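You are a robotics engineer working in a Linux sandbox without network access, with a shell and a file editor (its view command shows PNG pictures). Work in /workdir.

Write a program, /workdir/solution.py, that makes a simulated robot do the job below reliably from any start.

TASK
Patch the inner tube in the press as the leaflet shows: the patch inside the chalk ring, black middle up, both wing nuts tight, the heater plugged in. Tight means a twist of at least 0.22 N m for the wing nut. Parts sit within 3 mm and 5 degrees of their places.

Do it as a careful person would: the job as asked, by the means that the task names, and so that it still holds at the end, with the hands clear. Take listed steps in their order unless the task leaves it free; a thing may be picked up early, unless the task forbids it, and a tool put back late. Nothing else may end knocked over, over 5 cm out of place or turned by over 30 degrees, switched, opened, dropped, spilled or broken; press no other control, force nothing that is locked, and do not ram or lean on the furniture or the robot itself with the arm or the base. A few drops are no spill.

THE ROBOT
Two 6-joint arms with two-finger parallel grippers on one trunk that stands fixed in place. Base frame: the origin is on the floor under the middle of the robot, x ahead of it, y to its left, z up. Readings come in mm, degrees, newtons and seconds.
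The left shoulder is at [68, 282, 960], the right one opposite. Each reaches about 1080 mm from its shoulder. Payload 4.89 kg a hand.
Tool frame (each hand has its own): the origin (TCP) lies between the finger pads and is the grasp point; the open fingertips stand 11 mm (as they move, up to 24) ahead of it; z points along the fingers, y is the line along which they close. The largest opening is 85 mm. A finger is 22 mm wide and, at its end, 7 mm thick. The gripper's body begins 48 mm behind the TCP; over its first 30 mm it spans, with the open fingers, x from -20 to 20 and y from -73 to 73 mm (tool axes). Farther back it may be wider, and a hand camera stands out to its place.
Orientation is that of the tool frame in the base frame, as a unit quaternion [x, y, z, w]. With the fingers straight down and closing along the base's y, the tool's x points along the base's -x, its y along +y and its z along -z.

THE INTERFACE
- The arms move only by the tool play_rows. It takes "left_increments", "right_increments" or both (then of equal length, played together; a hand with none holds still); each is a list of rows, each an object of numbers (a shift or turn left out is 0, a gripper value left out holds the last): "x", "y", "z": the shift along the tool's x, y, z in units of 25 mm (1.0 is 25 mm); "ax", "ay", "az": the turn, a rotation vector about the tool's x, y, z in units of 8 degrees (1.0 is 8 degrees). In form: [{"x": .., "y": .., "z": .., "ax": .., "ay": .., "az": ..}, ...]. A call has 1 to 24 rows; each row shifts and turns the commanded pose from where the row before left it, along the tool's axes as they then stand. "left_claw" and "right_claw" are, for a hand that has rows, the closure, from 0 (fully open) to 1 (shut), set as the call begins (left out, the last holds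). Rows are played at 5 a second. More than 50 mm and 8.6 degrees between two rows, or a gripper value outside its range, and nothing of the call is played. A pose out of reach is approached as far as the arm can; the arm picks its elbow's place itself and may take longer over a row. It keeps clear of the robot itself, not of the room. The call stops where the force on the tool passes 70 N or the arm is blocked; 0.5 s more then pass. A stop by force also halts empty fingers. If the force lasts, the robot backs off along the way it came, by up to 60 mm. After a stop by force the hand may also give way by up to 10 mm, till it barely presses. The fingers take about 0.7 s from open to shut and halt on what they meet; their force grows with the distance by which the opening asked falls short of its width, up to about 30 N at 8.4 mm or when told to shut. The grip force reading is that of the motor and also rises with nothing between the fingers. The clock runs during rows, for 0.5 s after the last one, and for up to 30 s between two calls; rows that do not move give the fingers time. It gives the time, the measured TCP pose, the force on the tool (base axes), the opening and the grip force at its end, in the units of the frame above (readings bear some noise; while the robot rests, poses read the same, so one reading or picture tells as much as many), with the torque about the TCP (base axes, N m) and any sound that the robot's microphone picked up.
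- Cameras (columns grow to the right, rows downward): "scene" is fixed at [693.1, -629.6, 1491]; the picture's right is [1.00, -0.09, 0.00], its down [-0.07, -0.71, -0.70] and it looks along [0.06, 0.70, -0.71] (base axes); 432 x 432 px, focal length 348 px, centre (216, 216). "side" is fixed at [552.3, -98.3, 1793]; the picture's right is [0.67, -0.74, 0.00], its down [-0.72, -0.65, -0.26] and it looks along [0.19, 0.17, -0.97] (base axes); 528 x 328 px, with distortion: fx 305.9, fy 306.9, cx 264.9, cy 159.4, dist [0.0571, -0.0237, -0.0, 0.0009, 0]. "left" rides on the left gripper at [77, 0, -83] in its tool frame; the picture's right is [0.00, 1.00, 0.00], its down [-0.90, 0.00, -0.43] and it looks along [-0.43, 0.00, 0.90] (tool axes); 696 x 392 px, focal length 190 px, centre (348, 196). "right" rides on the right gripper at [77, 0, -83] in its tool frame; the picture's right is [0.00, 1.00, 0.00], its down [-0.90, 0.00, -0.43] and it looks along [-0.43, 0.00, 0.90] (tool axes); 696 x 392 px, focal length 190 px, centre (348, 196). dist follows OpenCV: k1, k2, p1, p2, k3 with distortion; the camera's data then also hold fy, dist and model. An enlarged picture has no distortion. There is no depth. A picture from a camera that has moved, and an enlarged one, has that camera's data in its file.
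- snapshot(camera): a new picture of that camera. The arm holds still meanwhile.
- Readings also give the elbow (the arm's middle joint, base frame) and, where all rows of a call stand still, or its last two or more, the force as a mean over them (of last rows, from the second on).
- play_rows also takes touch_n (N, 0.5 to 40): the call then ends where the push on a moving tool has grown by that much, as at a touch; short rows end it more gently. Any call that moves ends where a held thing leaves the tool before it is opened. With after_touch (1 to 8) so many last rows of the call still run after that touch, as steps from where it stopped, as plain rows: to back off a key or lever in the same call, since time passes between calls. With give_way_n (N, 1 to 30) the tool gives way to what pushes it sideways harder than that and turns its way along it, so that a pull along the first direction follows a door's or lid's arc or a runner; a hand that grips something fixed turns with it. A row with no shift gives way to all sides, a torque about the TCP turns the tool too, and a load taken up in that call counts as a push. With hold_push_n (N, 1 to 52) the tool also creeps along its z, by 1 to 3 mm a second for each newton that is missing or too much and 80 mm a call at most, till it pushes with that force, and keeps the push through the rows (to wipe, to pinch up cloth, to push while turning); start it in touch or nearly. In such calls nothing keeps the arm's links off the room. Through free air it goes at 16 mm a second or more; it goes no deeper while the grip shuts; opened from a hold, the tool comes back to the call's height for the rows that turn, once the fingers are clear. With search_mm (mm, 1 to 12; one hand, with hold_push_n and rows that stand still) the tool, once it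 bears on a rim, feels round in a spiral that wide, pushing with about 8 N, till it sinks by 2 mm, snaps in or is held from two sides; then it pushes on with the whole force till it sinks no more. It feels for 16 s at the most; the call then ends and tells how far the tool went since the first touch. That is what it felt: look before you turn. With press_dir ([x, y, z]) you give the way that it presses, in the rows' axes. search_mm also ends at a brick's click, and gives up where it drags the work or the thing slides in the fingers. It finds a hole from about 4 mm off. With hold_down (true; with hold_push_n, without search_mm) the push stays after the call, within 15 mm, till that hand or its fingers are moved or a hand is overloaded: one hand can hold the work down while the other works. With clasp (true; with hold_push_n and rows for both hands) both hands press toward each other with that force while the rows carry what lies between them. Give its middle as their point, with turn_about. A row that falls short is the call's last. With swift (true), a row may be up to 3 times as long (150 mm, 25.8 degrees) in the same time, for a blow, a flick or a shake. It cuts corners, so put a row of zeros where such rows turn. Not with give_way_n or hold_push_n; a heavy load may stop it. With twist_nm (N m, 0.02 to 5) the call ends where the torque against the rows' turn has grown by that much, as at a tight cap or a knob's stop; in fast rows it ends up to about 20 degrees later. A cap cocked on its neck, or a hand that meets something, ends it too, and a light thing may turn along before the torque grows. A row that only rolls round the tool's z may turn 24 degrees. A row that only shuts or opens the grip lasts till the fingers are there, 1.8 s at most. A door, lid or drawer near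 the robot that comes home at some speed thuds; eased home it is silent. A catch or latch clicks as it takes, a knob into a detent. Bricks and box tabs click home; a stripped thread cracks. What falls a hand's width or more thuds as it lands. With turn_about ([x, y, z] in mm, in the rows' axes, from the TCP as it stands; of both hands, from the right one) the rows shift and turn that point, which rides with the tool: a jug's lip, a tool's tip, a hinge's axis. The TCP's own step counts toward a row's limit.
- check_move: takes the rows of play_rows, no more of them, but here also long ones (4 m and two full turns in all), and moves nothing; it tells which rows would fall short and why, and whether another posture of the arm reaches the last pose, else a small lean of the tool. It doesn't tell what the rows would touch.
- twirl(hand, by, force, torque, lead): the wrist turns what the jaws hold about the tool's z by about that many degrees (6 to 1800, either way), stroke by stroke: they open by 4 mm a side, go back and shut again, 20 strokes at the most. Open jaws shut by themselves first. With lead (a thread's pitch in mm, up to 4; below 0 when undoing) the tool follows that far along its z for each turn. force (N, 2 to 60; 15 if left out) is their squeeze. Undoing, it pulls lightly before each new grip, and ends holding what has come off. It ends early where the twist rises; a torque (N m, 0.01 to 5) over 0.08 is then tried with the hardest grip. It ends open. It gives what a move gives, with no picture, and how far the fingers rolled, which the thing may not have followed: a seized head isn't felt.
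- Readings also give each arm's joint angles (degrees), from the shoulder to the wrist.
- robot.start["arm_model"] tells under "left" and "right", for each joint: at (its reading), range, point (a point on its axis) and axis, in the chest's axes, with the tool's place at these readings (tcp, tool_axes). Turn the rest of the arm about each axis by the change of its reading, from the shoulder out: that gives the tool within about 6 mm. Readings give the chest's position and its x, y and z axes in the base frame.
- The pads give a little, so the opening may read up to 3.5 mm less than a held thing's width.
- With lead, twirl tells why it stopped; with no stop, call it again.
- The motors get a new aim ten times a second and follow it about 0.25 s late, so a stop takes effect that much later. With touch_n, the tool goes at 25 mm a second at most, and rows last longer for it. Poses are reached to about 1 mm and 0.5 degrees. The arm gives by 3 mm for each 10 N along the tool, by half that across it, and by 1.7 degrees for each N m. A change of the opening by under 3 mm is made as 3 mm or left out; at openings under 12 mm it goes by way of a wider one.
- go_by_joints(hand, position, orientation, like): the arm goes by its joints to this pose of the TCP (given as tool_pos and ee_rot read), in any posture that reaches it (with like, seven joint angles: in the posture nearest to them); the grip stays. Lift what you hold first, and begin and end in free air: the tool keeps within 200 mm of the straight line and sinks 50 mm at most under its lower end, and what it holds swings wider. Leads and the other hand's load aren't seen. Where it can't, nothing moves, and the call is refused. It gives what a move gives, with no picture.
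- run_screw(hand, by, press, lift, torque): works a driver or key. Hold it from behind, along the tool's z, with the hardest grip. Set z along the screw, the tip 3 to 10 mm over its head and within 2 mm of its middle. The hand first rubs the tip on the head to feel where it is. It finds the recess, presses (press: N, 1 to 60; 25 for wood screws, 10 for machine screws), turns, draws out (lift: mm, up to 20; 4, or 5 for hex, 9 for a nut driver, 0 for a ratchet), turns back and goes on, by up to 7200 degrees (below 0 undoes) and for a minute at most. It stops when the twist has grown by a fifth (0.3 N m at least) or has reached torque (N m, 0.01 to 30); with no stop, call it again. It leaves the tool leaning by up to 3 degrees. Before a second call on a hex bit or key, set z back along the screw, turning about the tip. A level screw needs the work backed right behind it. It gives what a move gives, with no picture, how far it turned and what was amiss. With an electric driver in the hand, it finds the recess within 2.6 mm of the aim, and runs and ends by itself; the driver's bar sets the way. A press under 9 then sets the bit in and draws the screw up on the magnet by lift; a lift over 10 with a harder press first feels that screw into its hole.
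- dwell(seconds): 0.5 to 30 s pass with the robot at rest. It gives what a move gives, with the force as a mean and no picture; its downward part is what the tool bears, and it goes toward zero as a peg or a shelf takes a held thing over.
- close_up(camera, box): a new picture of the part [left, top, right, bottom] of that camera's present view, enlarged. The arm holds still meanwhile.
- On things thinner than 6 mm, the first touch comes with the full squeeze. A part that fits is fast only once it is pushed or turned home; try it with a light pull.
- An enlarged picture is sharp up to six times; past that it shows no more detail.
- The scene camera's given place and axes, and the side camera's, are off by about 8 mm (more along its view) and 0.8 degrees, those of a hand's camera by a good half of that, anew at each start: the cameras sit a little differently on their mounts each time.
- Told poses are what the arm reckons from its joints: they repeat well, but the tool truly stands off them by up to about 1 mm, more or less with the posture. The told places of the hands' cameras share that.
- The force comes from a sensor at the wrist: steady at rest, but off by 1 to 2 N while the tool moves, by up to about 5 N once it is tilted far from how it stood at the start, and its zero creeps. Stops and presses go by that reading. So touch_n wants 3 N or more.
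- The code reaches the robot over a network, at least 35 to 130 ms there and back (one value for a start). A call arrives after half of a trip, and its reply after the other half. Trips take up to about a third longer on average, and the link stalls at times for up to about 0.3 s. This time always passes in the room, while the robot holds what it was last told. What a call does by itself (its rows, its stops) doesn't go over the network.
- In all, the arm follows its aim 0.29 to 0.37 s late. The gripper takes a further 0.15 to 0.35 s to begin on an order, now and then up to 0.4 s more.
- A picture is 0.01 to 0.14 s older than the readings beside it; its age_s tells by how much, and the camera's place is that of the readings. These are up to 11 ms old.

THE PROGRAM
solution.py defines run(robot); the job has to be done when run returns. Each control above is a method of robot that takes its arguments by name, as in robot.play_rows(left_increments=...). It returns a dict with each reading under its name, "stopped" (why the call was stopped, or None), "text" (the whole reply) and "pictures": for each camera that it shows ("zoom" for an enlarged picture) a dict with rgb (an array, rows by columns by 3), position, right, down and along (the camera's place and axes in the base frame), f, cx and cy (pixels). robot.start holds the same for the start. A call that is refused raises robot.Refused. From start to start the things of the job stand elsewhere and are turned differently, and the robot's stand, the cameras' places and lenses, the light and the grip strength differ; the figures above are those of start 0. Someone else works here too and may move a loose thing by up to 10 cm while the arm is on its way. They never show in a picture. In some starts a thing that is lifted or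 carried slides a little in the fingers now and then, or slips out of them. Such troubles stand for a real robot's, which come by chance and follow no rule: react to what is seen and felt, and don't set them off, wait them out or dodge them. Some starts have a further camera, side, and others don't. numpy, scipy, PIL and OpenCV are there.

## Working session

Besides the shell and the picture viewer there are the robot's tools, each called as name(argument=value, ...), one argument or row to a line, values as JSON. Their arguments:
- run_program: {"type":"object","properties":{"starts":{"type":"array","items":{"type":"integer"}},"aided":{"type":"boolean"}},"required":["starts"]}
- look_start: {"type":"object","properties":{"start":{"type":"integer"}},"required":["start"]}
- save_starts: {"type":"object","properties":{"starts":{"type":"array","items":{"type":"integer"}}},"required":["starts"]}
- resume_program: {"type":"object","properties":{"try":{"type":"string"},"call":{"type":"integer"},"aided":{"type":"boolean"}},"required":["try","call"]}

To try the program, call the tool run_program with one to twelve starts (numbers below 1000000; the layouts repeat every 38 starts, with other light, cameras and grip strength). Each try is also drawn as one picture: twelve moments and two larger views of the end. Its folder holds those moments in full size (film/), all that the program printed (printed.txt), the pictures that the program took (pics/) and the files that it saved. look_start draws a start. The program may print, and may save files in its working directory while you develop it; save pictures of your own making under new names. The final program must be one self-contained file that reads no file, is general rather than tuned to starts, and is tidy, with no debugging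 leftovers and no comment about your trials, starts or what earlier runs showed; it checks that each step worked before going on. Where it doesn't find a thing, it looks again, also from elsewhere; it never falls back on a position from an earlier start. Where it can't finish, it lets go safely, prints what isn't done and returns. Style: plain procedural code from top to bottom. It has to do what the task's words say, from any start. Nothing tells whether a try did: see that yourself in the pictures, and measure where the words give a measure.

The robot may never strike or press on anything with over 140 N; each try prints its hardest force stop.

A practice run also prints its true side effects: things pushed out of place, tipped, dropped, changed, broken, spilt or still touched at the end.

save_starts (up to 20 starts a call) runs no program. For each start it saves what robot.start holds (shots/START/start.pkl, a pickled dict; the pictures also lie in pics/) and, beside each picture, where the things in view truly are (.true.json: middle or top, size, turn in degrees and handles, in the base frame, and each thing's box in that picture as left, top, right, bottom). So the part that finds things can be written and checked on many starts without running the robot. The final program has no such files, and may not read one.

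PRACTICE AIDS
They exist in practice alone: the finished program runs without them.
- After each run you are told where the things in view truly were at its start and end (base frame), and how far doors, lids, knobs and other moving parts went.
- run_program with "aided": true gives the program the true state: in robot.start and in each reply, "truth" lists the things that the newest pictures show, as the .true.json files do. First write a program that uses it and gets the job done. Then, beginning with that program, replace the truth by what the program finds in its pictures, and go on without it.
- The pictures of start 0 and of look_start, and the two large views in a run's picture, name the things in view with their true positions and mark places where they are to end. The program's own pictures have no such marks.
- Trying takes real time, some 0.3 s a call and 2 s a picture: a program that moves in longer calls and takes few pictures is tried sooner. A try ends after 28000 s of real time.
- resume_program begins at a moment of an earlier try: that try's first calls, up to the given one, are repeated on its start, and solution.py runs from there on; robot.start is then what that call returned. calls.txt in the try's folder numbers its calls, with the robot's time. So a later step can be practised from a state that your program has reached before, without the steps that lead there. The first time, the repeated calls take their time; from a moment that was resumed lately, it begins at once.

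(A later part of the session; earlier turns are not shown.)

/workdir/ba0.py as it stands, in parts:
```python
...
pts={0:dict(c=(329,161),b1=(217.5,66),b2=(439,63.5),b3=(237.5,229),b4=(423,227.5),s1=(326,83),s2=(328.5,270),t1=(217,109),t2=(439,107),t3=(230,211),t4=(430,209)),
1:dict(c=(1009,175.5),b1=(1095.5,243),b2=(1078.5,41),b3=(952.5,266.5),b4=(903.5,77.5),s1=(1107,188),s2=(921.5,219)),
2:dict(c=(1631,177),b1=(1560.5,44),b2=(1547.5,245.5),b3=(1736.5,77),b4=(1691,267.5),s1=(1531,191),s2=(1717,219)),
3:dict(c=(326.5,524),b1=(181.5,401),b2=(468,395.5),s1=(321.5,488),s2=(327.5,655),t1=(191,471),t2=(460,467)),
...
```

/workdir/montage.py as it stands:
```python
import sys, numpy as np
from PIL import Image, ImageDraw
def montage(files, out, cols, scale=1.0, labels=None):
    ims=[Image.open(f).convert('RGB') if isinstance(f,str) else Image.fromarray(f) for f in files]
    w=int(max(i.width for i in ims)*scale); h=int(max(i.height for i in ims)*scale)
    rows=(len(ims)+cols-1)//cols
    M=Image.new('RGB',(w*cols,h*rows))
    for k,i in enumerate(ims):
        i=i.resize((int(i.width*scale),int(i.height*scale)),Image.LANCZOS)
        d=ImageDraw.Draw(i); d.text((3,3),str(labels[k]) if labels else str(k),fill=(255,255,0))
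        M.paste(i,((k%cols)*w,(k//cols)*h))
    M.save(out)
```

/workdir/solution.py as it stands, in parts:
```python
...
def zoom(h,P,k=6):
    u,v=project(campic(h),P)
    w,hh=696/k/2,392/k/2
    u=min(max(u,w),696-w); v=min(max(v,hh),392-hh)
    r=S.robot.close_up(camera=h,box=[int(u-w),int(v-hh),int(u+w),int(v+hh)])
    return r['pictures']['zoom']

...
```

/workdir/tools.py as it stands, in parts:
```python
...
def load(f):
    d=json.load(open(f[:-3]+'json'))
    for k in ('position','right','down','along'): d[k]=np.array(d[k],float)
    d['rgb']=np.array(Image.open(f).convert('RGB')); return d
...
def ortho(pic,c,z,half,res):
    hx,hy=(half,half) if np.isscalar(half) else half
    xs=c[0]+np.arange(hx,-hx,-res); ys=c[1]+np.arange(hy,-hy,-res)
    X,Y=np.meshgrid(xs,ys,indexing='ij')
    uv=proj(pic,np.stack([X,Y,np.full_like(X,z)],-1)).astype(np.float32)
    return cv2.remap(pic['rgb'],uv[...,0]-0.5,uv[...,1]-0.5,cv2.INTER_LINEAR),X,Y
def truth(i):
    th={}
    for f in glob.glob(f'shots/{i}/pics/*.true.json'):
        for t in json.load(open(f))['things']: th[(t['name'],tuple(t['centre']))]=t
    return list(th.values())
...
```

```bash
cd /workdir; python3 - <<'EOF'
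s=open('ba0.py').read()
s=s.replace("b1=(1095.5,243),b2=(1078.5,41),b3=(952.5,266.5),b4=(903.5,77.5)","b2=(1095.5,243),b1=(1078.5,41),b4=(952.5,266.5),b3=(903.5,77.5)")
s=s.replace("b1=(1560.5,44),b2=(1547.5,245.5),b3=(1736.5,77),b4=(1691,267.5)","b2=(1560.5,44),b1=(1547.5,245.5),b4=(1736.5,77),b3=(1691,267.5)")
s+='''
for st in (4,28):
  for i in range(14):
    p=load(f'runs/006_start{st}/v{i:02d}.png'); R=np.array(p['R'])
    print(i,p['hand'],np.array(p['tcp']),R.T@(p['position']-p['tcp']),R.T@p['along']*100, 'world', p['position']-p['tcp']-R@[76.7,0,-82.6])
'''
open('ba0.py','w').write(s)
EOF
python3 ba0.py
```

```text
[  4.31   0.4  -13.72  -0.15  -0.71   0.36] 0.40835073407288075
b1 [629.02 -41.5  753.74] [-60.76 -76.37 -23.43]
b2 [629.11 111.17 753.86] [-60.66  76.3  -23.3 ]
b3 [751.18 -41.39 754.28] [ 61.4  -76.26 -22.88]
b4 [751.26 111.22 753.85] [ 61.49  76.35 -23.31]
c [689.77  34.87 777.16] [0. 0. 0.]
s1 [635.59  34.89 835.66] [-54.18   0.02  58.49]
s2 [744.32  34.91 835.99] [54.55  0.04 58.83]
t1 [654.49 -38.1  779.55] [-35.29 -72.97   2.39]
t2 [654.41 107.75 780.37] [-35.37  72.87   3.21]
t3 [726.11 -38.24 779.44] [ 36.34 -73.12   2.28]
t4 [729.43 111.04 768.8 ] [39.66 76.17 -8.36]
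0 right [704.2  34.7 959.5] [ 75.1    0.21 -81.1 ] [-43.12   0.08  90.23] world [ 1.6   0.21 -1.5 ]
1 right [704.3  34.8 959.7] [ 74.92   0.34 -80.89] [-43.05  -0.    90.26] world [-0.03  1.81 -1.72]
2 right [704.2  34.8 959.8] [ 74.89   0.22 -81.02] [-43.     0.16  90.28] world [ 0.55 -1.74 -1.58]
3 right [664.   35.4 939.8] [ 74.78   0.12 -81.35] [-43.07   0.25  90.25] world [ 2.27  0.1  -0.32]
4 right [674.   34.1 999.9] [ 74.96   0.25 -81.52] [-42.95   0.13  90.31] world [ 1.4   0.26 -1.49]
5 right [703.9  35.3 900.4] [ 74.9    0.15 -81.1 ] [-43.09   0.07  90.24] world [ 1.8   0.15 -1.5 ]
6 right [744.   35.2 899.9] [ 74.7    0.25 -81.1 ] [-43.09   0.07  90.24] world [ 2.    0.25 -1.5 ]
7 left [703.5  34.9 959.4] [ 77.7  -0.4 -82.2] [-43.02   0.07  90.28] world [-1.  -0.4 -0.4]
8 left [703.3  34.8 960.6] [ 77.56  -0.65 -81.8 ] [-43.09   0.12  90.24] world [ 0.49 -0.96 -0.8 ]
9 left [704.4  35.2 959.7] [ 77.25  -0.41 -82.  ] [-42.94   0.05  90.32] world [-0.5   0.47 -0.6 ]
10 left [664.8  35.6 939.8] [ 77.67  -0.52 -82.48] [-43.02   0.14  90.27] world [-0.83 -0.51 -0.52]
11 left [673.6  34.6 999.9] [ 77.64  -0.34 -82.25] [-43.15   0.02  90.21] world [-1.   -0.34 -0.1 ]
12 left [704.   34.8 900.5] [ 77.66  -0.21 -81.84] [-43.15   0.09  90.21] world [-0.97 -0.21 -0.75]
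13 left [744.   34.9 899.4] [ 77.64  -0.23 -82.16] [-42.97  -0.02  90.3 ] world [-0.94 -0.23 -0.45]
0 right [703.4  35.2 960.3] [ 75.8    0.2  -83.26] [-43.02  -0.12  90.27] world [0.89 0.2  0.66]
1 right [703.3  35.4 959.9] [ 76.15   0.32 -83.3 ] [-42.93  -0.1   90.32] world [-0.22  0.59  0.7 ]
2 right [703.3  35.2 960.2] [ 75.79   0.1  -83.09] [-42.94   0.12  90.31] world [ 0.25 -0.88  0.5 ]
3 right [662.6  35.1 940. ] [ 75.98   0.21 -83.14] [-42.97  -0.04  90.3 ] world [0.42 0.21 0.79]
4 right [673.5  34.8 999.4] [ 75.91   0.43 -83.13] [-43.09  -0.02  90.25] world [0.9  0.43 0.3 ]
5 right [703.3  35.2 900.3] [ 76.03   0.09 -83.15] [-43.08  -0.07  90.25] world [0.67 0.09 0.55]
6 right [742.2  34.9 900. ] [ 75.91   0.16 -83.2 ] [-43.08   0.19  90.25] world [0.8  0.16 0.6 ]
7 left [703.2  36.4 959.9] [ 77.7   -0.46 -82.2 ] [-43.13  -0.01  90.21] world [-1.   -0.47 -0.4 ]
8 left [702.7  35.  960. ] [ 78.04  -0.52 -82.1 ] [-43.22  -0.07  90.18] world [ 0.28 -1.41 -0.5 ]
9 left [702.2  33.7 960.1] [ 77.42  -0.35 -82.1 ] [-43.18  -0.12  90.19] world [-0.48  0.65 -0.5 ]
10 left [663.1  35.8 939.6] [ 77.34  -0.85 -81.99] [-43.11   0.14  90.23] world [-0.33 -0.86 -0.82]
11 left [673.9  34.3 999.9] [ 77.61  -0.25 -82.16] [-43.11   0.05  90.23] world [-1.   -0.25 -0.19]
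12 left [702.2  34.3 900.5] [ 77.64  -0.33 -81.95] [-42.98   0.07  90.29] world [-0.93 -0.33 -0.65]
13 left [743.2  35.5 899.5] [ 77.93  -0.31 -81.79] [-43.14  -0.09  90.22] world [-1.23 -0.3  -0.8 ]
```

```bash
cd /workdir
python3 -c "
from tools import *
ims=[];lab=[]
for i,n in [(1,'plate'),(3,'plate'),(4,'plate'),(14,'plate'),(16,'plate'),(18,'plate'),(24,'plate'),(36,'plate'),(3,'bar'),(9,'bar'),(12,'bar'),(14,'bar'),(16,'bar'),(23,'bar'),(29,'bar'),(35,'bar'),(30,'plate'),(20,'plug')]:
    c=[t for t in truth(i) if n in t['name'] and 'centre' in t and (n!='plug' or 'heater' in t['name'])][0]['centre']
    for cam in ('scene','left' if c[1]>-50 else 'right'):
        p=load(f'shots/{i}/pics/000_{cam}.png')
        im,_,_=ortho(p,c,750,110,1); ims.append(np.clip(im*1.3,0,255).astype(np.uint8)); lab.append(f'{i} {n} {cam}')
montage(ims,'m1.png',8,1,lab)
"
```

```text
(no output)
```

View /workdir/m1.png

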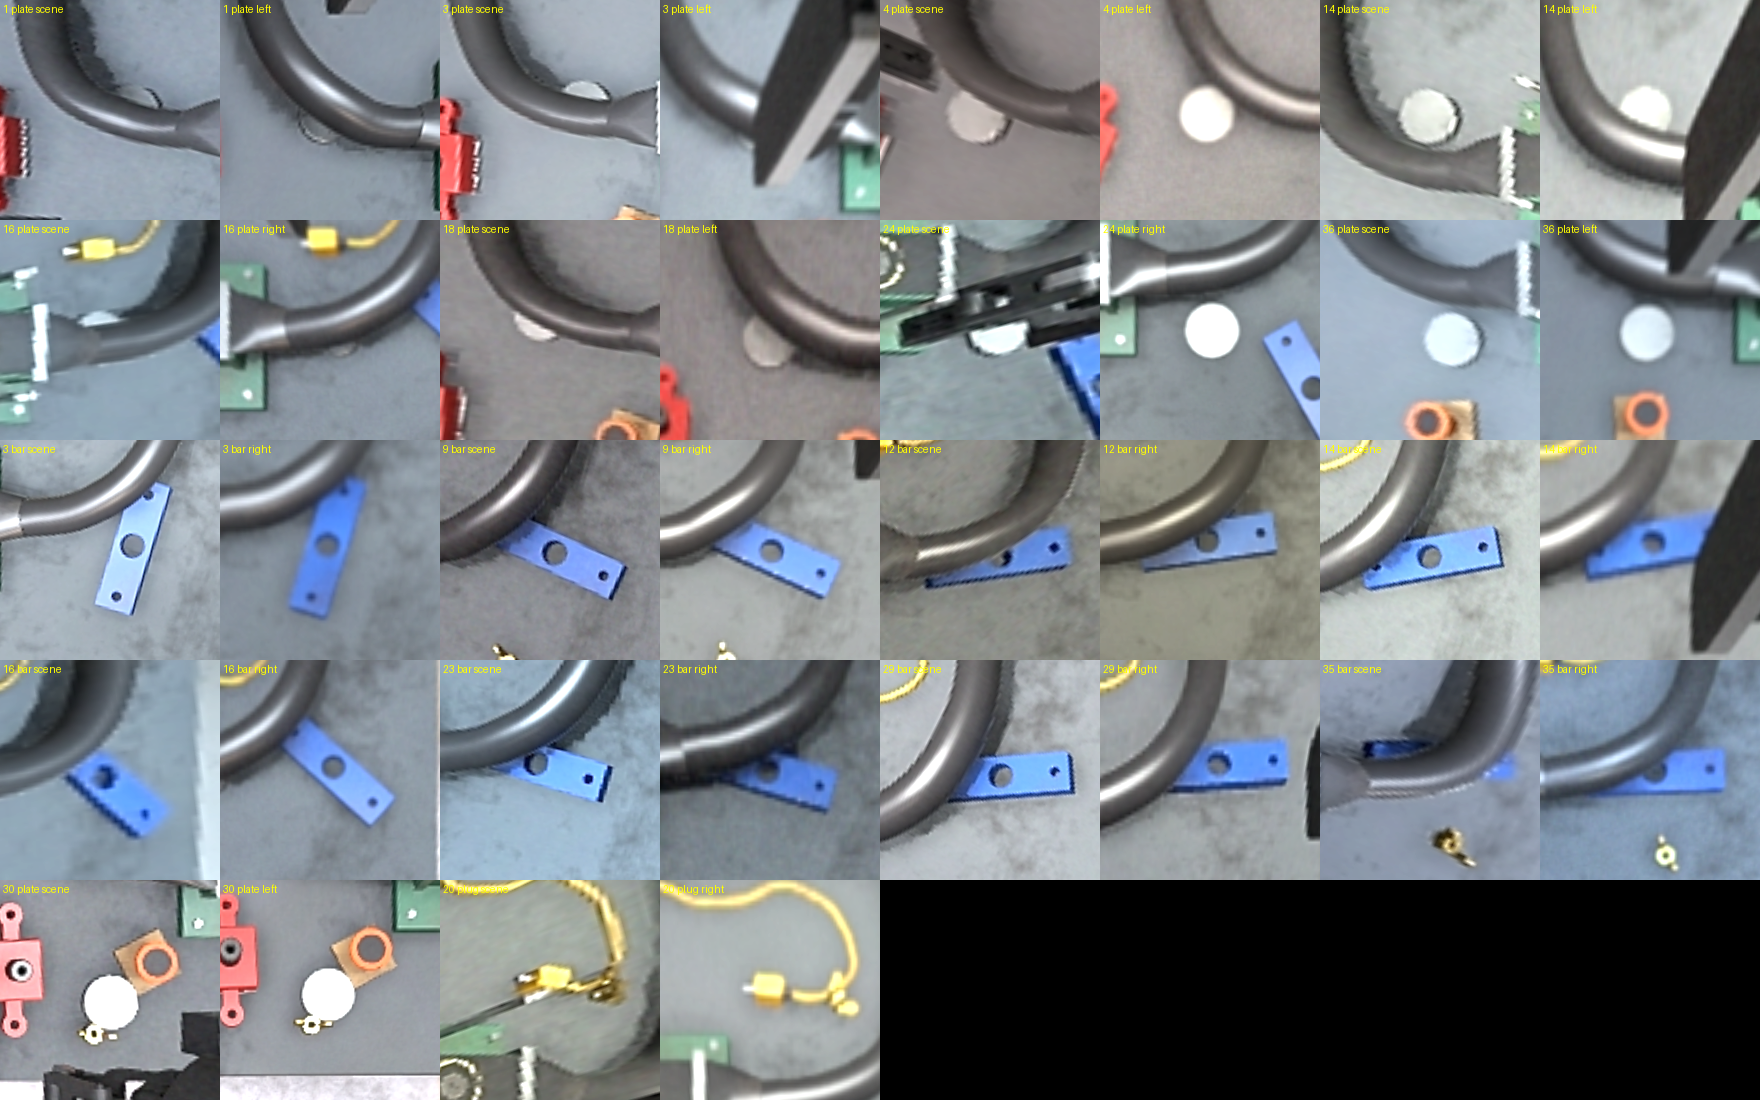

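```bash
cd /workdir; cat > p1_core.py <<'EOF'
import cv2
import numpy as np
from scipy.optimize import least_squares
from scipy.spatial.transform import Rotation as Rot

HANDS = ("right", "left")
SIDE = {"left": 1.0, "right": -1.0}
UP = np.array([0.0, 0.0, 1.0])
FINGERS_DOWN = np.diag([-1.0, 1.0, -1.0])

state = {}


class Trouble(Exception):
    """A step could not be done."""


def vec(*values):
    return np.array(values, float)


def unit(v):
    return v / np.linalg.norm(v)


def wrap(angle, period=360.0):
    return (angle + period / 2) % period - period / 2


def heading(angle):
    return vec(np.cos(np.radians(angle)), np.sin(np.radians(angle)), 0.0)


def bearing(v):
    return float(np.degrees(np.arctan2(v[1], v[0])))


def turn(rotvec):
    return Rot.from_rotvec(np.radians(rotvec)).as_matrix()


# ---------------------------------------------------------------- arms

def attitude(yaw, lean=(0.0, 0.0)):
    """Tool axes with the fingers down, turned by yaw, then swung toward lean (degrees in x and y)."""
    return turn([lean[1], -lean[0], 0.0]) @ turn(UP * yaw) @ FINGERS_DOWN


def yaw_and_lean(axes):
    z = axes[:, 2]
    flat = np.hypot(z[0], z[1])
    lean = z[:2] / max(flat, 1e-9) * np.degrees(np.arctan2(flat, -z[2]))
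    return bearing(-(turn([-lean[1], lean[0], 0.0]) @ axes)[:, 0]), lean


def shoulder(hand):
    return state["shoulder"][hand]


def arm_plane(hand, place, axes):
    """Bearing of the arm's plane, and the millimetres of reach to spare at a tool pose."""
    wrist = place - 242.0 * axes[:, 2] - shoulder(hand)
    angle = bearing(wrist) + SIDE[hand] * np.degrees(np.arcsin(min(134.0 / np.hypot(*wrist[:2]), 1.0)))
    joint = wrist - 100.0 * unit(np.cross(axes[:, 2], heading(angle + 90)))
    return angle, 817.0 - np.hypot(joint @ heading(angle), joint[2])


def spare_reach(hand, place, axes):
    return arm_plane(hand, place, axes)[1]


def wrist_roll(hand, place, axes):
    return wrap(yaw_and_lean(axes)[0] - arm_plane(hand, place, axes)[0])


def call(name, **arguments):
    reply = getattr(state["robot"], name)(**arguments)
    state["readings"].update(reply)
    return reply


def reading(hand, name):
    return np.array(state["readings"][f"{hand}_{name}"], float)


def tool(hand):
    return reading(hand, "tool_pos"), Rot.from_quat(reading(hand, "ee_rot")).as_matrix()


def play(hand, rows, opening=None, **options):
    if opening is not None:
        options[hand + "_claw"] = float(np.clip(1.0 - opening / 85.0, 0.0, 1.0))
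    return call("play_rows", **{hand + "_increments": rows}, **options)


def row(shift=(0, 0, 0), rotvec=(0, 0, 0)):
    values = np.r_[np.divide(shift, 25.0), np.divide(rotvec, 8.0)]
    return dict(zip(("x", "y", "z", "ax", "ay", "az"), map(float, values)))


def rows_through(hand, poses, step=45.0, swing=8.0):
    """Rows from the present pose through the given ones, turning the way the wrist's range allows."""
    def describe(place, axes):
        roll = wrist_roll(hand, place, axes)
        return np.r_[place, arm_plane(hand, place, axes)[0] + roll, yaw_and_lean(axes)[1]]

    place, axes = tool(hand)
    start, rows = describe(place, axes), []
    for pose in poses:
        change = describe(*pose) - start
        count = int(max(1, np.ceil(np.linalg.norm(change[:3]) / step),
                        np.ceil((abs(change[3]) + np.linalg.norm(change[4:])) / swing)))
        for k in range(1, count + 1):
            at = start + change * k / count
            next_axes = attitude(at[3], at[4:])
            rows.append(row(axes.T @ (at[:3] - place), Rot.from_matrix(axes.T @ next_axes).as_rotvec(degrees=True)))
            place, axes = at[:3], next_axes
        start = start + change
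    return rows


def follow(hand, poses, opening=None, step=45.0, rest=0, **options):
    """Move through the poses; returns why the arm stopped early, or None."""
    rows = rows_through(hand, poses, step) + [row()] * rest
    for first in range(0, len(rows), 24):
        stopped = play(hand, rows[first:first + 24], opening, **options)["stopped"]
        if stopped:
            return stopped
    return None


def move(hand, place, axes=None, **options):
    return follow(hand, [(place, tool(hand)[1] if axes is None else axes)], **options)


# ---------------------------------------------------------------- cameras

def camera_of(hand, picture):
    """A hand picture with the camera's pose corrected for how it sits on its mount."""
    axes = np.stack([picture["right"], picture["down"], picture["along"]], 1)
    view = dict(rgb=picture["rgb"], f=picture["f"], centre=vec(picture["cx"], picture["cy"]),
                told=(np.array(picture["position"], float), Rot.from_matrix(axes).as_matrix()))
    return remounted(view, state["mount"][hand])


def remounted(view, mount):
    place, axes = view["told"]
    return dict(view, place=place + axes @ mount[:3], axes=axes @ turn(mount[3:6]))


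def project(view, points):
    local = (points - view["place"]) @ view["axes"]
    return view["centre"] + view["f"] * local[..., :2] / np.maximum(local[..., 2:], 1.0)


def sample(image, pixels, outside=cv2.BORDER_CONSTANT):
    pixels = np.clip(pixels - 0.5, -9999, 9999).astype(np.float32)
    return cv2.remap(image, pixels[..., 0], pixels[..., 1], cv2.INTER_LINEAR, borderMode=outside)


def top_view(view, middle, half, grain):
    """The picture as a map of the level plane through middle; rows run along x, columns along y."""
    half = np.broadcast_to(half, 2)
    xs, ys = (middle[k] + np.arange(-half[k], half[k] + grain / 2, grain) for k in (0, 1))
    points = np.stack(np.broadcast_arrays(xs[:, None], ys[None, :], middle[2]), -1)
    return sample(view["rgb"].astype(np.float32), project(view, points)), points


def ring_points(radius, count=48, start=0.0, stop=360.0):
    angles = np.radians(np.linspace(start, stop, count, endpoint=False))
    return radius * np.stack([np.cos(angles), np.sin(angles), 0 * angles], -1)
EOF
cat > p2_press.py <<'EOF'


# ---------------------------------------------------------------- the press

RING_RADIUS = 24.3
BOLTS = np.array([[x, y, -23.0] for x in (-61.0, 61.0) for y in (-76.0, 76.0)])


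def bright_lines(image, width):
    grey = cv2.GaussianBlur(image.mean(2), (0, 0), 0.7)
    return cv2.morphologyEx(grey, cv2.MORPH_TOPHAT, cv2.getStructuringElement(cv2.MORPH_ELLIPSE, (width, width)))


def find_ring(view, near, half):
    """Middle and apparent radius of the chalk ring on the level plane through near, or None."""
    image, points = top_view(view, near, np.add(half, 32), 1.0)
    lines = np.sqrt(bright_lines(image, 7))
    distance = np.hypot(*np.mgrid[-32:33, -32:33])
    best = (0.0, None, None)
    for radius in RING_RADIUS + np.arange(-2, 2.1):
        pattern = np.exp(-(distance - radius) ** 2 / 2.5).astype(np.float32)
        match = cv2.matchTemplate(lines, pattern, cv2.TM_CCOEFF_NORMED)
        i, j = np.unravel_index(match.argmax(), match.shape)
        if match[i, j] > best[0]:
            best = (match[i, j], points[i + 32, j + 32], radius)
    score, middle, radius = best
    if score < 0.45:
        return None
    grey, spokes, steps = view["rgb"].astype(np.float32).mean(2), ring_points(1.0, 90), np.arange(-3, 3.01, 0.2)
    for _ in range(3):
        profile = sample(grey, project(view, middle + spokes[:, None] * (radius + steps)[:, None]))
        ground = np.maximum(profile[:, :2].mean(1), profile[:, -2:].mean(1))[:, None]
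        weight = np.maximum(profile - (ground + profile.max(1, keepdims=True)) / 2, 0)
        clear = weight.sum(1) > 0.4 * np.median(weight.sum(1))
        offsets = (weight @ steps)[clear] / weight.sum(1)[clear]
        terms = np.c_[spokes[clear, :2], np.ones(clear.sum())]
        change = least_squares(lambda c: terms @ c - offsets, np.zeros(3), loss="cauchy", f_scale=0.15).x
        middle, radius = middle + vec(*change[:2], 0), radius + change[2]
    return middle, radius


def find_bolt(view, near):
    """Middle of a bright bolt head on the press's base, or None."""
    image, points = top_view(view, near, 11, 0.25)
    grey = cv2.GaussianBlur(image.min(2), (0, 0), 1.5)
    ground, peak = np.median(grey), np.percentile(grey[16:-16, 16:-16], 94)
    count, labels, stats, middles = cv2.connectedComponentsWithStats((grey > (ground + peak) / 2).astype(np.uint8))
    for k in range(1, count):
        left, top, width, height, area = stats[k]
        inside = min(left, top) > 0 and max(left + width, top + height) < len(grey)
        if inside and peak > ground + 15 and 400 < area < 1700 and area > 0.6 * max(width, height) ** 2:
            return points[labels == k].mean(0)
    return None


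def press_marks(view, near, yaw, half=25):
    """The ring's middle and the bolt heads in a picture, as (point on the press, pixel) pairs."""
    ring = find_ring(view, near, half)
    if ring is None:
        return []
    marks = [(np.zeros(3), project(view, ring[0]))]
    middle = view["place"] + (ring[0] - view["place"]) * RING_RADIUS / ring[1]
    for bolt in BOLTS:
        found = find_bolt(view, middle + turn(UP * yaw) @ bolt)
        if found is not None:
            marks.append((bolt, project(view, found)))
    return marks
EOF
cat > t_cal.py <<'EOF'
from tools import *
exec(open('p1_core.py').read()+open('p2_press.py').read())
np.set_printoptions(precision=2,suppress=True,linewidth=200)
state['mount']={h:np.zeros(6) for h in HANDS}
for st in (4,28):
  for h,rng in (('right',range(7)),('left',range(7,14))):
    obs=[]
    for i in rng:
        p=load(f'runs/006_start{st}/v{i:02d}.png'); v=camera_of(h,p)
        m=press_marks(v,vec(690,35,777),0); obs.append((v,m))
        r=find_ring(v,vec(690,35,777),25)
        A=v['axes']; 
        print(i,len(m),r[0],round(r[1],2),A.T@(v['place']-p['tcp']))
    for free in (0,1):
      def res(x):
        out=[]
        for v,m in obs:
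            w=remounted(v,x[:6]); w['f']=v['f']*(1+x[13]*free)
            P=np.array([a for a,b in m]); P=P+free*np.sign(P)*x[10:13]
            out.append((project(w,x[6:9]+P@turn(UP*x[9]).T)-[b for a,b in m]).ravel())
        return np.r_[np.concatenate(out),x[10:]*1e-3]
      s=least_squares(res,np.r_[np.zeros(6),690,35,777,0,0,0,0,0],loss='cauchy',f_scale=0.5)
      print(st,h,s.x,'f%.4f'%s.x[13],np.std(s.fun),np.abs(s.fun).max())
EOF
python3 t_cal.py
```

```text
0 5 [692.26  33.59 777.  ] 22.92 [   0.37  -32.79 -105.56]
1 5 [692.03  36.23 777.  ] 22.91 [   0.36  -32.8  -105.26]
2 5 [689.83  32.76 777.  ] 22.89 [   0.4   -32.77 -105.35]
3 3 [695.5   33.03 777.  ] 23.03 [   0.42  -32.45 -105.63]
4 5 [688.83  34.52 777.  ] 23.0 [   0.42  -32.68 -105.82]
5 5 [691.84  33.1  777.  ] 22.67 [   0.26  -32.64 -105.46]
6 5 [693.86  32.72 777.  ] 22.69 [   0.35  -32.46 -105.37]
4 right [  4.24  -0.27 -13.36  -0.28  -0.65   0.25 690.06  34.8  777.51   0.12   0.     0.     0.     0.  ] f0.0000 0.32891972269431735 2.2043142615102056
4 right [  4.16   0.41 -14.18  -0.18  -0.64   0.27 690.05  34.8  779.74   0.1    0.17   0.2    2.3    0.  ] f0.0009 0.07616698810880836 0.19253027179132687
7 5 [689.17  37.25 777.  ] 23.6 [  -0.28  -34.78 -107.63]
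8 5 [687.76  34.46 777.  ] 23.58 [  -0.48  -34.74 -107.24]
9 5 [692.04  36.28 777.  ] 23.55 [  -0.3   -34.56 -107.23]
10 3 [690.95  37.28 777.  ] 23.59 [  -0.39  -34.62 -107.87]
11 5 [687.96  37.59 777.  ] 23.64 [  -0.3   -34.55 -107.69]
12 5 [689.36  37.13 777.  ] 23.55 [  -0.08  -34.75 -107.35]
13 5 [689.44  36.93 777.  ] 23.56 [  -0.25  -34.8  -107.54]
4 left [ -1.44   1.39  -4.18  -0.19  -0.18   0.09 689.94  35.07 777.85  -0.01   0.     0.     0.     0.  ] f0.0000 0.3646840307628267 2.2751614116006635
4 left [ -1.41   1.51  -4.06  -0.18  -0.18   0.08 690.01  35.06 780.41  -0.    -0.21  -0.31   2.14   0.  ] f0.0020 0.11882524458051771 0.4330205798381712
0 5 [689.23  35.17 777.  ] 23.58 [   0.03  -32.61 -107.77]
1 5 [689.95  33.99 777.  ] 23.59 [   0.19  -33.02 -107.92]
2 5 [689.87  36.22 777.  ] 23.59 [   0.15  -32.77 -107.58]
3 3 [690.34  35.05 777.  ] 23.55 [   0.14  -32.89 -107.72]
4 5 [688.43  35.37 777.  ] 23.65 [   0.38  -32.69 -107.72]
5 5 [688.58  35.   777.  ] 23.53 [  -0.02  -32.8  -107.8 ]
6 5 [688.93  35.38 777.  ] 23.52 [   0.33  -32.66 -107.78]
28 right [ -0.01   3.82  -3.57   0.3   -0.     0.06 690.05  35.17 777.45  -0.06   0.     0.     0.     0.  ] f0.0000 0.3679239905201785 2.2490298622394107
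28 right [ -0.03   4.15  -3.28   0.34  -0.     0.06 690.1   35.16 779.94  -0.06  -0.08  -0.07   2.29  -0.  ] f-0.0007 0.15620529458946247 0.526292433516403
7 5 [684.6   29.48 777.  ] 24.83 [  -0.52  -34.64 -107.67]
8 5 [693.92  28.33 777.  ] 24.78 [  -0.66  -34.89 -107.77]
9 5 [683.55  38.71 777.  ] 24.79 [  -0.54  -34.37 -107.48]
10 1 [684.51  29.63 777.  ] 24.62 [  -0.73  -34.44 -107.33]
11 5 [686.2  29.  777. ] 24.71 [  -0.25  -34.62 -107.59]
12 5 [685.92  29.85 777.  ] 25.14 [  -0.31  -34.87 -107.37]
13 5 [683.37  30.16 777.  ] 25.23 [  -0.47  -35.02 -107.41]
28 left [  2.38   1.84   9.57  -0.58   0.55   0.08 690.23  34.51 779.47  -0.13   0.     0.     0.     0.  ] f0.0000 0.38417964372180347 2.034784300304011
28 left [  2.28   2.12   9.89  -0.54   0.57   0.09 690.28  34.48 781.71  -0.13  -0.12  -0.14   2.03  -0.  ] f-0.0004 0.19050197588312573 0.42595083578589765
```

```bash
cd /workdir; sed -i 's/^RING_RADIUS = 24.3/RING_RADIUS = 23.3/; s/\[x, y, -23.0\]/[x, y, -20.8]/' p2_press.py
cat >> p1_core.py <<'EOF'


def look(hand, points, most=6.0):
    """An enlarged picture that takes in the given points."""
    place, axes = tool(hand)
    mount = state["camera"][hand]
    whole = remounted(dict(mount, told=(place + axes @ mount["place"], axes @ mount["axes"])), state["mount"][hand])
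    pixels = project(whole, np.reshape(points, (-1, 3)))
    frame = 2 * mount["centre"]
    low, high = np.clip(pixels.min(0), 0, frame), np.clip(pixels.max(0), 0, frame)
    half = frame / 2 * np.clip(((high - low + 4) / frame).max(), 1 / most, 0.9)
    middle = np.clip((low + high) / 2, half, frame - half)
    box = [int(round(v)) for v in np.r_[middle - half, middle + half]]
    return camera_of(hand, call("close_up", camera=hand, box=box)["pictures"]["zoom"])


def begin(robot):
    state.update(robot=robot, readings=dict(robot.start), shoulder={}, camera={},
                 mount={hand: np.zeros(6) for hand in HANDS})
    for hand in HANDS:
        state["shoulder"][hand] = np.add(robot.start["chest position"], robot.start["arm_model"][hand]["point"][0])
        place, axes = tool(hand)
        view = camera_of(hand, robot.start["pictures"][hand])
        state["camera"][hand] = dict(f=view["f"], centre=view["centre"],
                                     place=axes.T @ (view["place"] - place), axes=axes.T @ view["axes"])
EOF
cat >> p2_press.py <<'EOF'


def calibrate(hand, near, yaw=0.0):
    """Look at the press from five wrist poses; solve for the camera's seat and the press's place."""
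    away = (near - shoulder(hand)) * [1, 1, 0]
    ahead, across = unit(away), np.cross(UP, unit(away))
    spot = near - ahead * max(np.linalg.norm(away) - 810.0, 0.0) + UP * 170.0
    facing = bearing(ahead) + SIDE[hand] * 9.0
    poses = [(spot, attitude(facing)),
             (spot, attitude(facing + 80)),
             (spot - 50 * across, attitude(facing, 25 * across[:2])),
             (spot + 50 * across, attitude(facing, -25 * across[:2])),
             (spot, attitude(facing - 80))]
    seen = []
    for pose in poses:
        follow(hand, [pose], rest=3)
        view = look(hand, near + BOLTS * 1.35)
        marks = press_marks(view, near, yaw, 40)
        if marks:
            seen.append((view, np.array([m[0] for m in marks]), np.array([m[1] for m in marks])))

    def misfit(x):
        errors = [project(remounted(view, x[:6]), x[6:9] + points @ turn(UP * x[9]).T) - pixels
                  for view, points, pixels in seen]
        return np.r_[np.concatenate(errors).ravel(), x[:3] / 50, x[3:6] / 5]

    solution = least_squares(misfit, np.r_[state["mount"][hand], near, yaw], loss="cauchy", f_scale=0.5)
    state["mount"][hand] = solution.x[:6]
    print(hand, 'calib', [len(s[1]) for s in seen], solution.x.round(2), np.abs(solution.fun).max().round(2))
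    return solution.x[6:9], solution.x[9]
EOF
cat > dev.py <<'EOF'

np.set_printoptions(precision=2,suppress=True,linewidth=200)
def truth_of(name):
    out=[]
    for cam in ('scene','side','right','left'):
        out=[t for t in state['robot'].snapshot(camera=cam)['truth'] if name in t['name']]
        if out: return out
    return out
def show(hand,tag=''):
    r=state['readings']; p,A=tool(hand); y,l=yaw_and_lean(A)
    print(tag,'t=%.1f'%r['clock'],p,'yaw %.1f'%y,l,'F',reading(hand,'wrist_force'),'T',reading(hand,'wrist_torque'),'w',r[hand+'_gripper_width'],'g',r[hand+'_gripper_force'],r.get('stopped') or '')
EOF
cat > exp.py <<'EOF'
def run(robot):
    begin(robot)
    h='right'
    move('left',vec(480,450,1080),attitude(0))
    ring,yaw=calibrate(h,vec(690,35,780))
    move(h,vec(560,-110,950),attitude(0)); 
    for w in (85,55,40,18,0):
        move(h,vec(560,-110,775),attitude(0),opening=w,rest=2); show(h,'at')
        r=move(h,vec(560,-110,735),touch_n=3,step=3); show(h,f'touch {w}')
    for k in range(4):
        move(h,vec(560,-110,800),attitude(0)); show(h,'fine')
    for d in (0.3,0.3,0.3,-0.3,-0.3):
        play(h,[row((d,0,0))]); show(h,'step')
    move(h,vec(560,-110,900))
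    move(h,vec(850,-215,900)); move(h,vec(850,-215,830))
    print(move(h,vec(850,-215,755),touch_n=3,step=3)); show(h,'tube')
    move(h,vec(850,-215,900))
    move(h,vec(690,35,900));move(h,vec(690,35,820))
    print(move(h,vec(690,35,790),touch_n=3,step=3)); show(h,'ring')
    print(state['readings']['text'])
    move(h,vec(690,35,900));move(h,vec(636,35,900));move(h,vec(636,35,875))
    print(move(h,vec(636,35,845),touch_n=3,step=3)); show(h,'stud')
    move(h,vec(636,35,950))
EOF
cat p1_core.py p2_press.py dev.py exp.py > solution.py
```

```text
(no output)
```

run_program(
  starts=[4],
  aided=true,
)

```text
start 4: the program ran to its end; ended at 72 s after 44 calls; force stops 0; side effects: none; picture: runs/007_start4/film.png
truly, at the start (base frame, mm): rubber patch middle [540.0, 226.0, 761.0], turned -110.0 degrees; round mould plate middle [695.0, 287.0, 744.0], turned -24.0 degrees; heater block middle [658.0, 412.0, 762.0], turned 66.0 degrees; clamp bar middle [577.0, -214.0, 745.0], turned 62.0 degrees; wing nut middle [562.0, 43.0, 750.0], turned 95.0 degrees; wing nut middle [505.0, 40.0, 750.0], turned 95.0 degrees; heater plug middle [777.0, -107.0, 749.0], turned 85.0 degrees; patch rest middle [540.0, 226.0, 750.0], turned -110.0 degrees; blue plug middle [676.0, 538.0, 746.0], turned -90.0 degrees
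truly, at the end (base frame, mm): rubber patch middle [540.0, 226.0, 761.0], turned -110.0 degrees; round mould plate middle [695.0, 287.0, 744.0], turned -24.0 degrees; heater block middle [658.0, 412.0, 762.0], turned 66.0 degrees; clamp bar middle [577.0, -214.0, 745.0], turned 62.0 degrees; wing nut middle [562.0, 43.0, 750.0], turned 95.0 degrees; wing nut middle [505.0, 40.0, 750.0], turned 95.0 degrees; heater plug middle [777.0, -107.0, 749.0], turned 85.0 degrees; patch rest middle [540.0, 226.0, 750.0], turned -110.0 degrees; punctured inner tube middle [904.0, 35.0, 760.0]; heater lead middle [864.0, -103.0, 744.0]; blue lead middle [579.0, 561.0, 743.0]; blue plug middle [676.0, 538.0, 746.0], turned -90.0 degrees; leaflet middle [1043.0, 33.0, 1033.0], turned -90.0 degrees; orange lead middle [579.0, 659.0, 743.0]; blue plug middle [676.0, 584.0, 746.0], turned -90.0 degrees; orange plug middle [676.0, 636.0, 746.0], turned -90.0 degrees
00.] yaw -0.1 [0. 0.] F [ 0.3 -0.3  0.7] T [ 0.06  0.04 -0.01] w 0.0 g 29.2 
step t=46.8 [ 559. -110.  800.] yaw -0.1 [0. 0.] F [ 0.4 -0.1  0.7] T [ 0.02  0.07 -0.01] w 0.0 g 29.8 
step t=47.8 [ 559. -110.  800.] yaw -0.1 [0. 0.] F [ 0.5 -0.2  0.7] T [ 0.05  0.09 -0.02] w 0.0 g 30.1 
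stopped in row 24 (right hand): the force on the tool changed by as much as was asked; the commanded pose now lies on the row's line, as far along as the tool got
tube t=58.0 [ 850.3 -214.6  763.7] yaw -0.1 [0. 0.] F [-0.2  0.4  2.1] T [-0.05 -0.01  0.  ] w 0.0 g 29.8 stopped in row 24 (right hand): the force on the tool changed by as much as was asked; the commanded pose now lies on the row's line, as far along as the tool got
stopped in row 9 (right hand): the force on the tool changed by as much as was asked; the commanded pose now lies on the row's line, as far along as the tool got
ring t=65.1 [689.6  35.2 803.7] yaw -0.1 [0. 0.] F [0.1 0.2 1.4] T [-0.02  0.02  0.01] w 0.0 g 29.3 stopped in row 9 (right hand): the force on the tool changed by as much as was asked; the commanded pose now lies on the row's line, as far along as the tool got
clock: 65.1
left_tool_pos: [479.8, 449.6, 1079.7]
left_ee_rot: [0.0, 1.0, 0.0, 0.0]
left_wrist_force: [-0.1, -0.5, -0.7]
left_wrist_torque: [0.07, -0.03, -0.01]
left_gripper_width: 85.2
left_gripper_force: 0.1
left_joint angles: [-22.6, -12.1, 0.0, 110.0, 97.9, 90.0, -22.6]
left_elbow: [-20.1, 379.1, 1376.0]
right_tool_pos: [689.6, 35.2, 803.7]
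right_ee_rot: [0.001, 1.0, 0.0, 0.0]
right_wrist_force: [0.1, 0.2, 1.4]
right_wrist_torque: [-0.02, 0.02, 0.01]
right_gripper_width: 0.0
right_gripper_force: 29.3
right_joint angles: [25.9, 49.4, 0.0, 69.7, 119.1, 90.0, 26.1]
right_elbow: [347.1, -272.9, 1235.9]
right joints allow a turn about the tool's z of: [150.0, -200.0]
chest position: [0.0, 0.0, 960.1]
chest axes: [[1.0, 0.0, 0.0], [0.0, 1.0, 0.0], [0.0, 0.0, 1.0]]
stopped in row 9 (right hand): the force on the tool changed by as much as was asked; the commanded pose now lies on the row's line, as far along as the tool got
stopped in row 7 (right hand): the force on the tool changed by as much as was asked; the commanded pose now lies on the row's line, as far along as the tool got
stud t=70.5 [635.7  35.1 862.4] yaw -0.1 [0. 0.] F [ 0.6 -0.3  1.4] T [0.07 0.07 0.01] w 0.0 g 30.2 stopped in row 7 (right hand): the force on the tool changed by as much as was asked; the commanded pose now lies on the row's line, as far along as the tool got
```

```bash
cd /workdir; cat $(ls -d runs/* | tail -1)/printed.txt | cut -c1-220 | head -36
```

```text
right calib [5, 5, 5, 5, 5] [  4.76  -0.23 -13.5   -0.28  -0.72   0.27 690.09  34.99 775.44   0.08] 2.56
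at t=22.9 [ 558.1 -111.4  775.2] yaw -0.1 [-0.34 -0.46] F [ 0.3 -0.5  0.7] T [0.07 0.05 0.  ] w 85.2 g 0.1 
touch 85 t=25.6 [ 560.7 -110.6  750.8] yaw -0.1 [-0.23 -0.34] F [0.4 0.3 1.7] T [ 0.12  0.   -0.01] w 85.2 g 0.7 stopped in row 11 (right hand): the force on the tool changed by as much as was asked; the commanded pose n
at t=26.9 [ 559.3 -109.9  775.3] yaw 0.5 [-0.12  0.11] F [ 0.4 -0.3 -0.2] T [0.04 0.07 0.  ] w 55.2 g 0.1 
touch 55 t=29.0 [ 560.3 -110.   760. ] yaw 0.5 [-0.11 -0.  ] F [ 0.3 -0.5  1.2] T [0.01 0.05 0.01] w 55.7 g 0.2 stopped in row 8 (right hand): the force on the tool changed by as much as was asked; the commanded pose now
at t=30.4 [ 559.8 -109.9  774.9] yaw -0.1 [-0.11  0.11] F [-0.5 -0.1  0.1] T [ 0.02 -0.07 -0.02] w 40.3 g 0.0 
touch 40 t=32.3 [ 559.9 -109.9  762.3] yaw -0.1 [-0.11  0.  ] F [0.3 0.4 1.5] T [-0.07  0.03  0.  ] w 40.3 g 0.3 stopped in row 7 (right hand): the force on the tool changed by as much as was asked; the commanded pose no
at t=33.6 [ 559.5 -109.9  775.5] yaw -0.1 [-0.11  0.  ] F [0.4 0.1 0.3] T [-0.02  0.07 -0.01] w 18.5 g 0.0 
touch 18 t=35.4 [ 559.6 -109.8  764.1] yaw -0.1 [-0.11  0.  ] F [0.7 0.3 1.6] T [-0.03  0.07  0.01] w 18.5 g 0.0 stopped in row 6 (right hand): the force on the tool changed by as much as was asked; the commanded pose no
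at t=37.5 [ 560.5 -110.2  774.8] yaw -0.1 [-0.11  0.  ] F [-0.3  0.  -0.1] T [ 0.01 -0.05 -0.01] w 0.0 g 29.5 
touch 0 t=39.3 [ 560.5 -110.5  763.8] yaw -0.1 [-0.11  0.  ] F [0.2 0.3 0.9] T [-0.02  0.    0.01] w 0.0 g 29.8 stopped in row 6 (right hand): the force on the tool changed by as much as was asked; the commanded pose now
fine t=40.2 [ 559.4 -110.1  800. ] yaw -0.1 [ 0.46 -0.23] F [-0.3 -0.1  0. ] T [ 0.01 -0.04  0.  ] w 0.0 g 29.4 
fine t=41.2 [ 560.  -109.2  800.1] yaw -0.1 [0. 0.] F [ 0.  -0.2  0.1] T [0.03 0.   0.  ] w 0.0 g 29.8 
fine t=42.1 [ 560.7 -110.4  799.8] yaw 0.3 [0. 0.] F [ 0.1 -0.3 -0.2] T [ 0.05  0.02 -0.01] w 0.0 g 30.1 
fine t=43.0 [ 559.7 -110.1  800.3] yaw -0.1 [0. 0.] F [ 0.1 -0.2  0.1] T [ 0.03  0.01 -0.01] w 0.0 g 29.9 
step t=44.0 [ 559.7 -110.1  800.3] yaw -0.1 [0. 0.] F [ 0.3 -0.1 -0.1] T [ 0.02  0.05 -0.01] w 0.0 g 29.6 
step t=44.9 [ 558.9 -109.9  800.1] yaw -0.1 [0. 0.] F [ 0.7 -0.4  0.5] T [ 0.06  0.1  -0.01] w 0.0 g 30.3 
step t=45.9 [ 559. -110.  800.] yaw -0.1 [0. 0.] F [ 0.3 -0.3  0.7] T [ 0.06  0.04 -0.01] w 0.0 g 29.2 
step t=46.8 [ 559. -110.  800.] yaw -0.1 [0. 0.] F [ 0.4 -0.1  0.7] T [ 0.02  0.07 -0.01] w 0.0 g 29.8 
step t=47.8 [ 559. -110.  800.] yaw -0.1 [0. 0.] F [ 0.5 -0.2  0.7] T [ 0.05  0.09 -0.02] w 0.0 g 30.1 
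stopped in row 24 (right hand): the force on the tool changed by as much as was asked; the commanded pose now lies on the row's line, as far along as the tool got
tube t=58.0 [ 850.3 -214.6  763.7] yaw -0.1 [0. 0.] F [-0.2  0.4  2.1] T [-0.05 -0.01  0.  ] w 0.0 g 29.8 stopped in row 24 (right hand): the force on the tool changed by as much as was asked; the commanded pose now lies
stopped in row 9 (right hand): the force on the tool changed by as much as was asked; the commanded pose now lies on the row's line, as far along as the tool got
ring t=65.1 [689.6  35.2 803.7] yaw -0.1 [0. 0.] F [0.1 0.2 1.4] T [-0.02  0.02  0.01] w 0.0 g 29.3 stopped in row 9 (right hand): the force on the tool changed by as much as was asked; the commanded pose now lies on the
clock: 65.1
left_tool_pos: [479.8, 449.6, 1079.7]
left_ee_rot: [0.0, 1.0, 0.0, 0.0]
left_wrist_force: [-0.1, -0.5, -0.7]
left_wrist_torque: [0.07, -0.03, -0.01]
left_gripper_width: 85.2
left_gripper_force: 0.1
left_joint angles: [-22.6, -12.1, 0.0, 110.0, 97.9, 90.0, -22.6]
left_elbow: [-20.1, 379.1, 1376.0]
right_tool_pos: [689.6, 35.2, 803.7]
right_ee_rot: [0.001, 1.0, 0.0, 0.0]
right_wrist_force: [0.1, 0.2, 1.4]
```

```bash
cd /workdir
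cat > t_cal2.py <<'EOF'
from tools import *
exec(open('p1_core.py').read()+open('p2_press.py').read())
np.set_printoptions(precision=2,suppress=True,linewidth=200)
state['mount']={h:np.zeros(6) for h in HANDS}
obs=[];ims=[]
for f in sorted(glob.glob('runs/007_start4/pics/*zoom.png')):
    p=load(f); v=camera_of('right',p)
    m=press_marks(v,vec(690,35,780),0,40); obs.append((v,m))
    im=p['rgb'].copy()
    for a,b in m: cv2.circle(im,tuple(int(c*16-8) for c in b),24,(255,0,0),-1,shift=4)
    ims.append(im)
def res(x):
    return np.concatenate([(project(remounted(v,x[:6]),x[6:9]+np.array([a for a,b in m])@turn(UP*x[9]).T)-[b for a,b in m]).ravel() for v,m in obs])
s=least_squares(res,np.r_[np.zeros(6),690,35,777,0],loss='cauchy',f_scale=0.5)
print(s.x); print(s.fun.reshape(5,-1))
montage(ims,'m1.png',3,0.95)
EOF
python3 t_cal2.py
```

```text
[  4.81  -0.25 -13.5   -0.28  -0.73   0.27 690.09  34.99 775.44   0.07]
[[ 0.3  -2.19  0.23 -0.14  0.39 -0.12  0.35 -0.21  0.33 -0.19]
 [ 0.01 -2.02  0.07 -0.05 -0.01 -0.11 -0.02 -0.08  0.11 -0.13]
 [-2.57 -1.06 -0.26  0.71  0.07  0.27 -0.05  0.43 -0.05  0.17]
 [ 2.25 -1.9  -0.15  0.2  -0.14  0.53 -0.43  0.22 -0.11  0.21]
 [-0.12 -1.84 -0.09 -0.04 -0.04 -0.05 -0.15 -0.04 -0.06  0.05]]
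```

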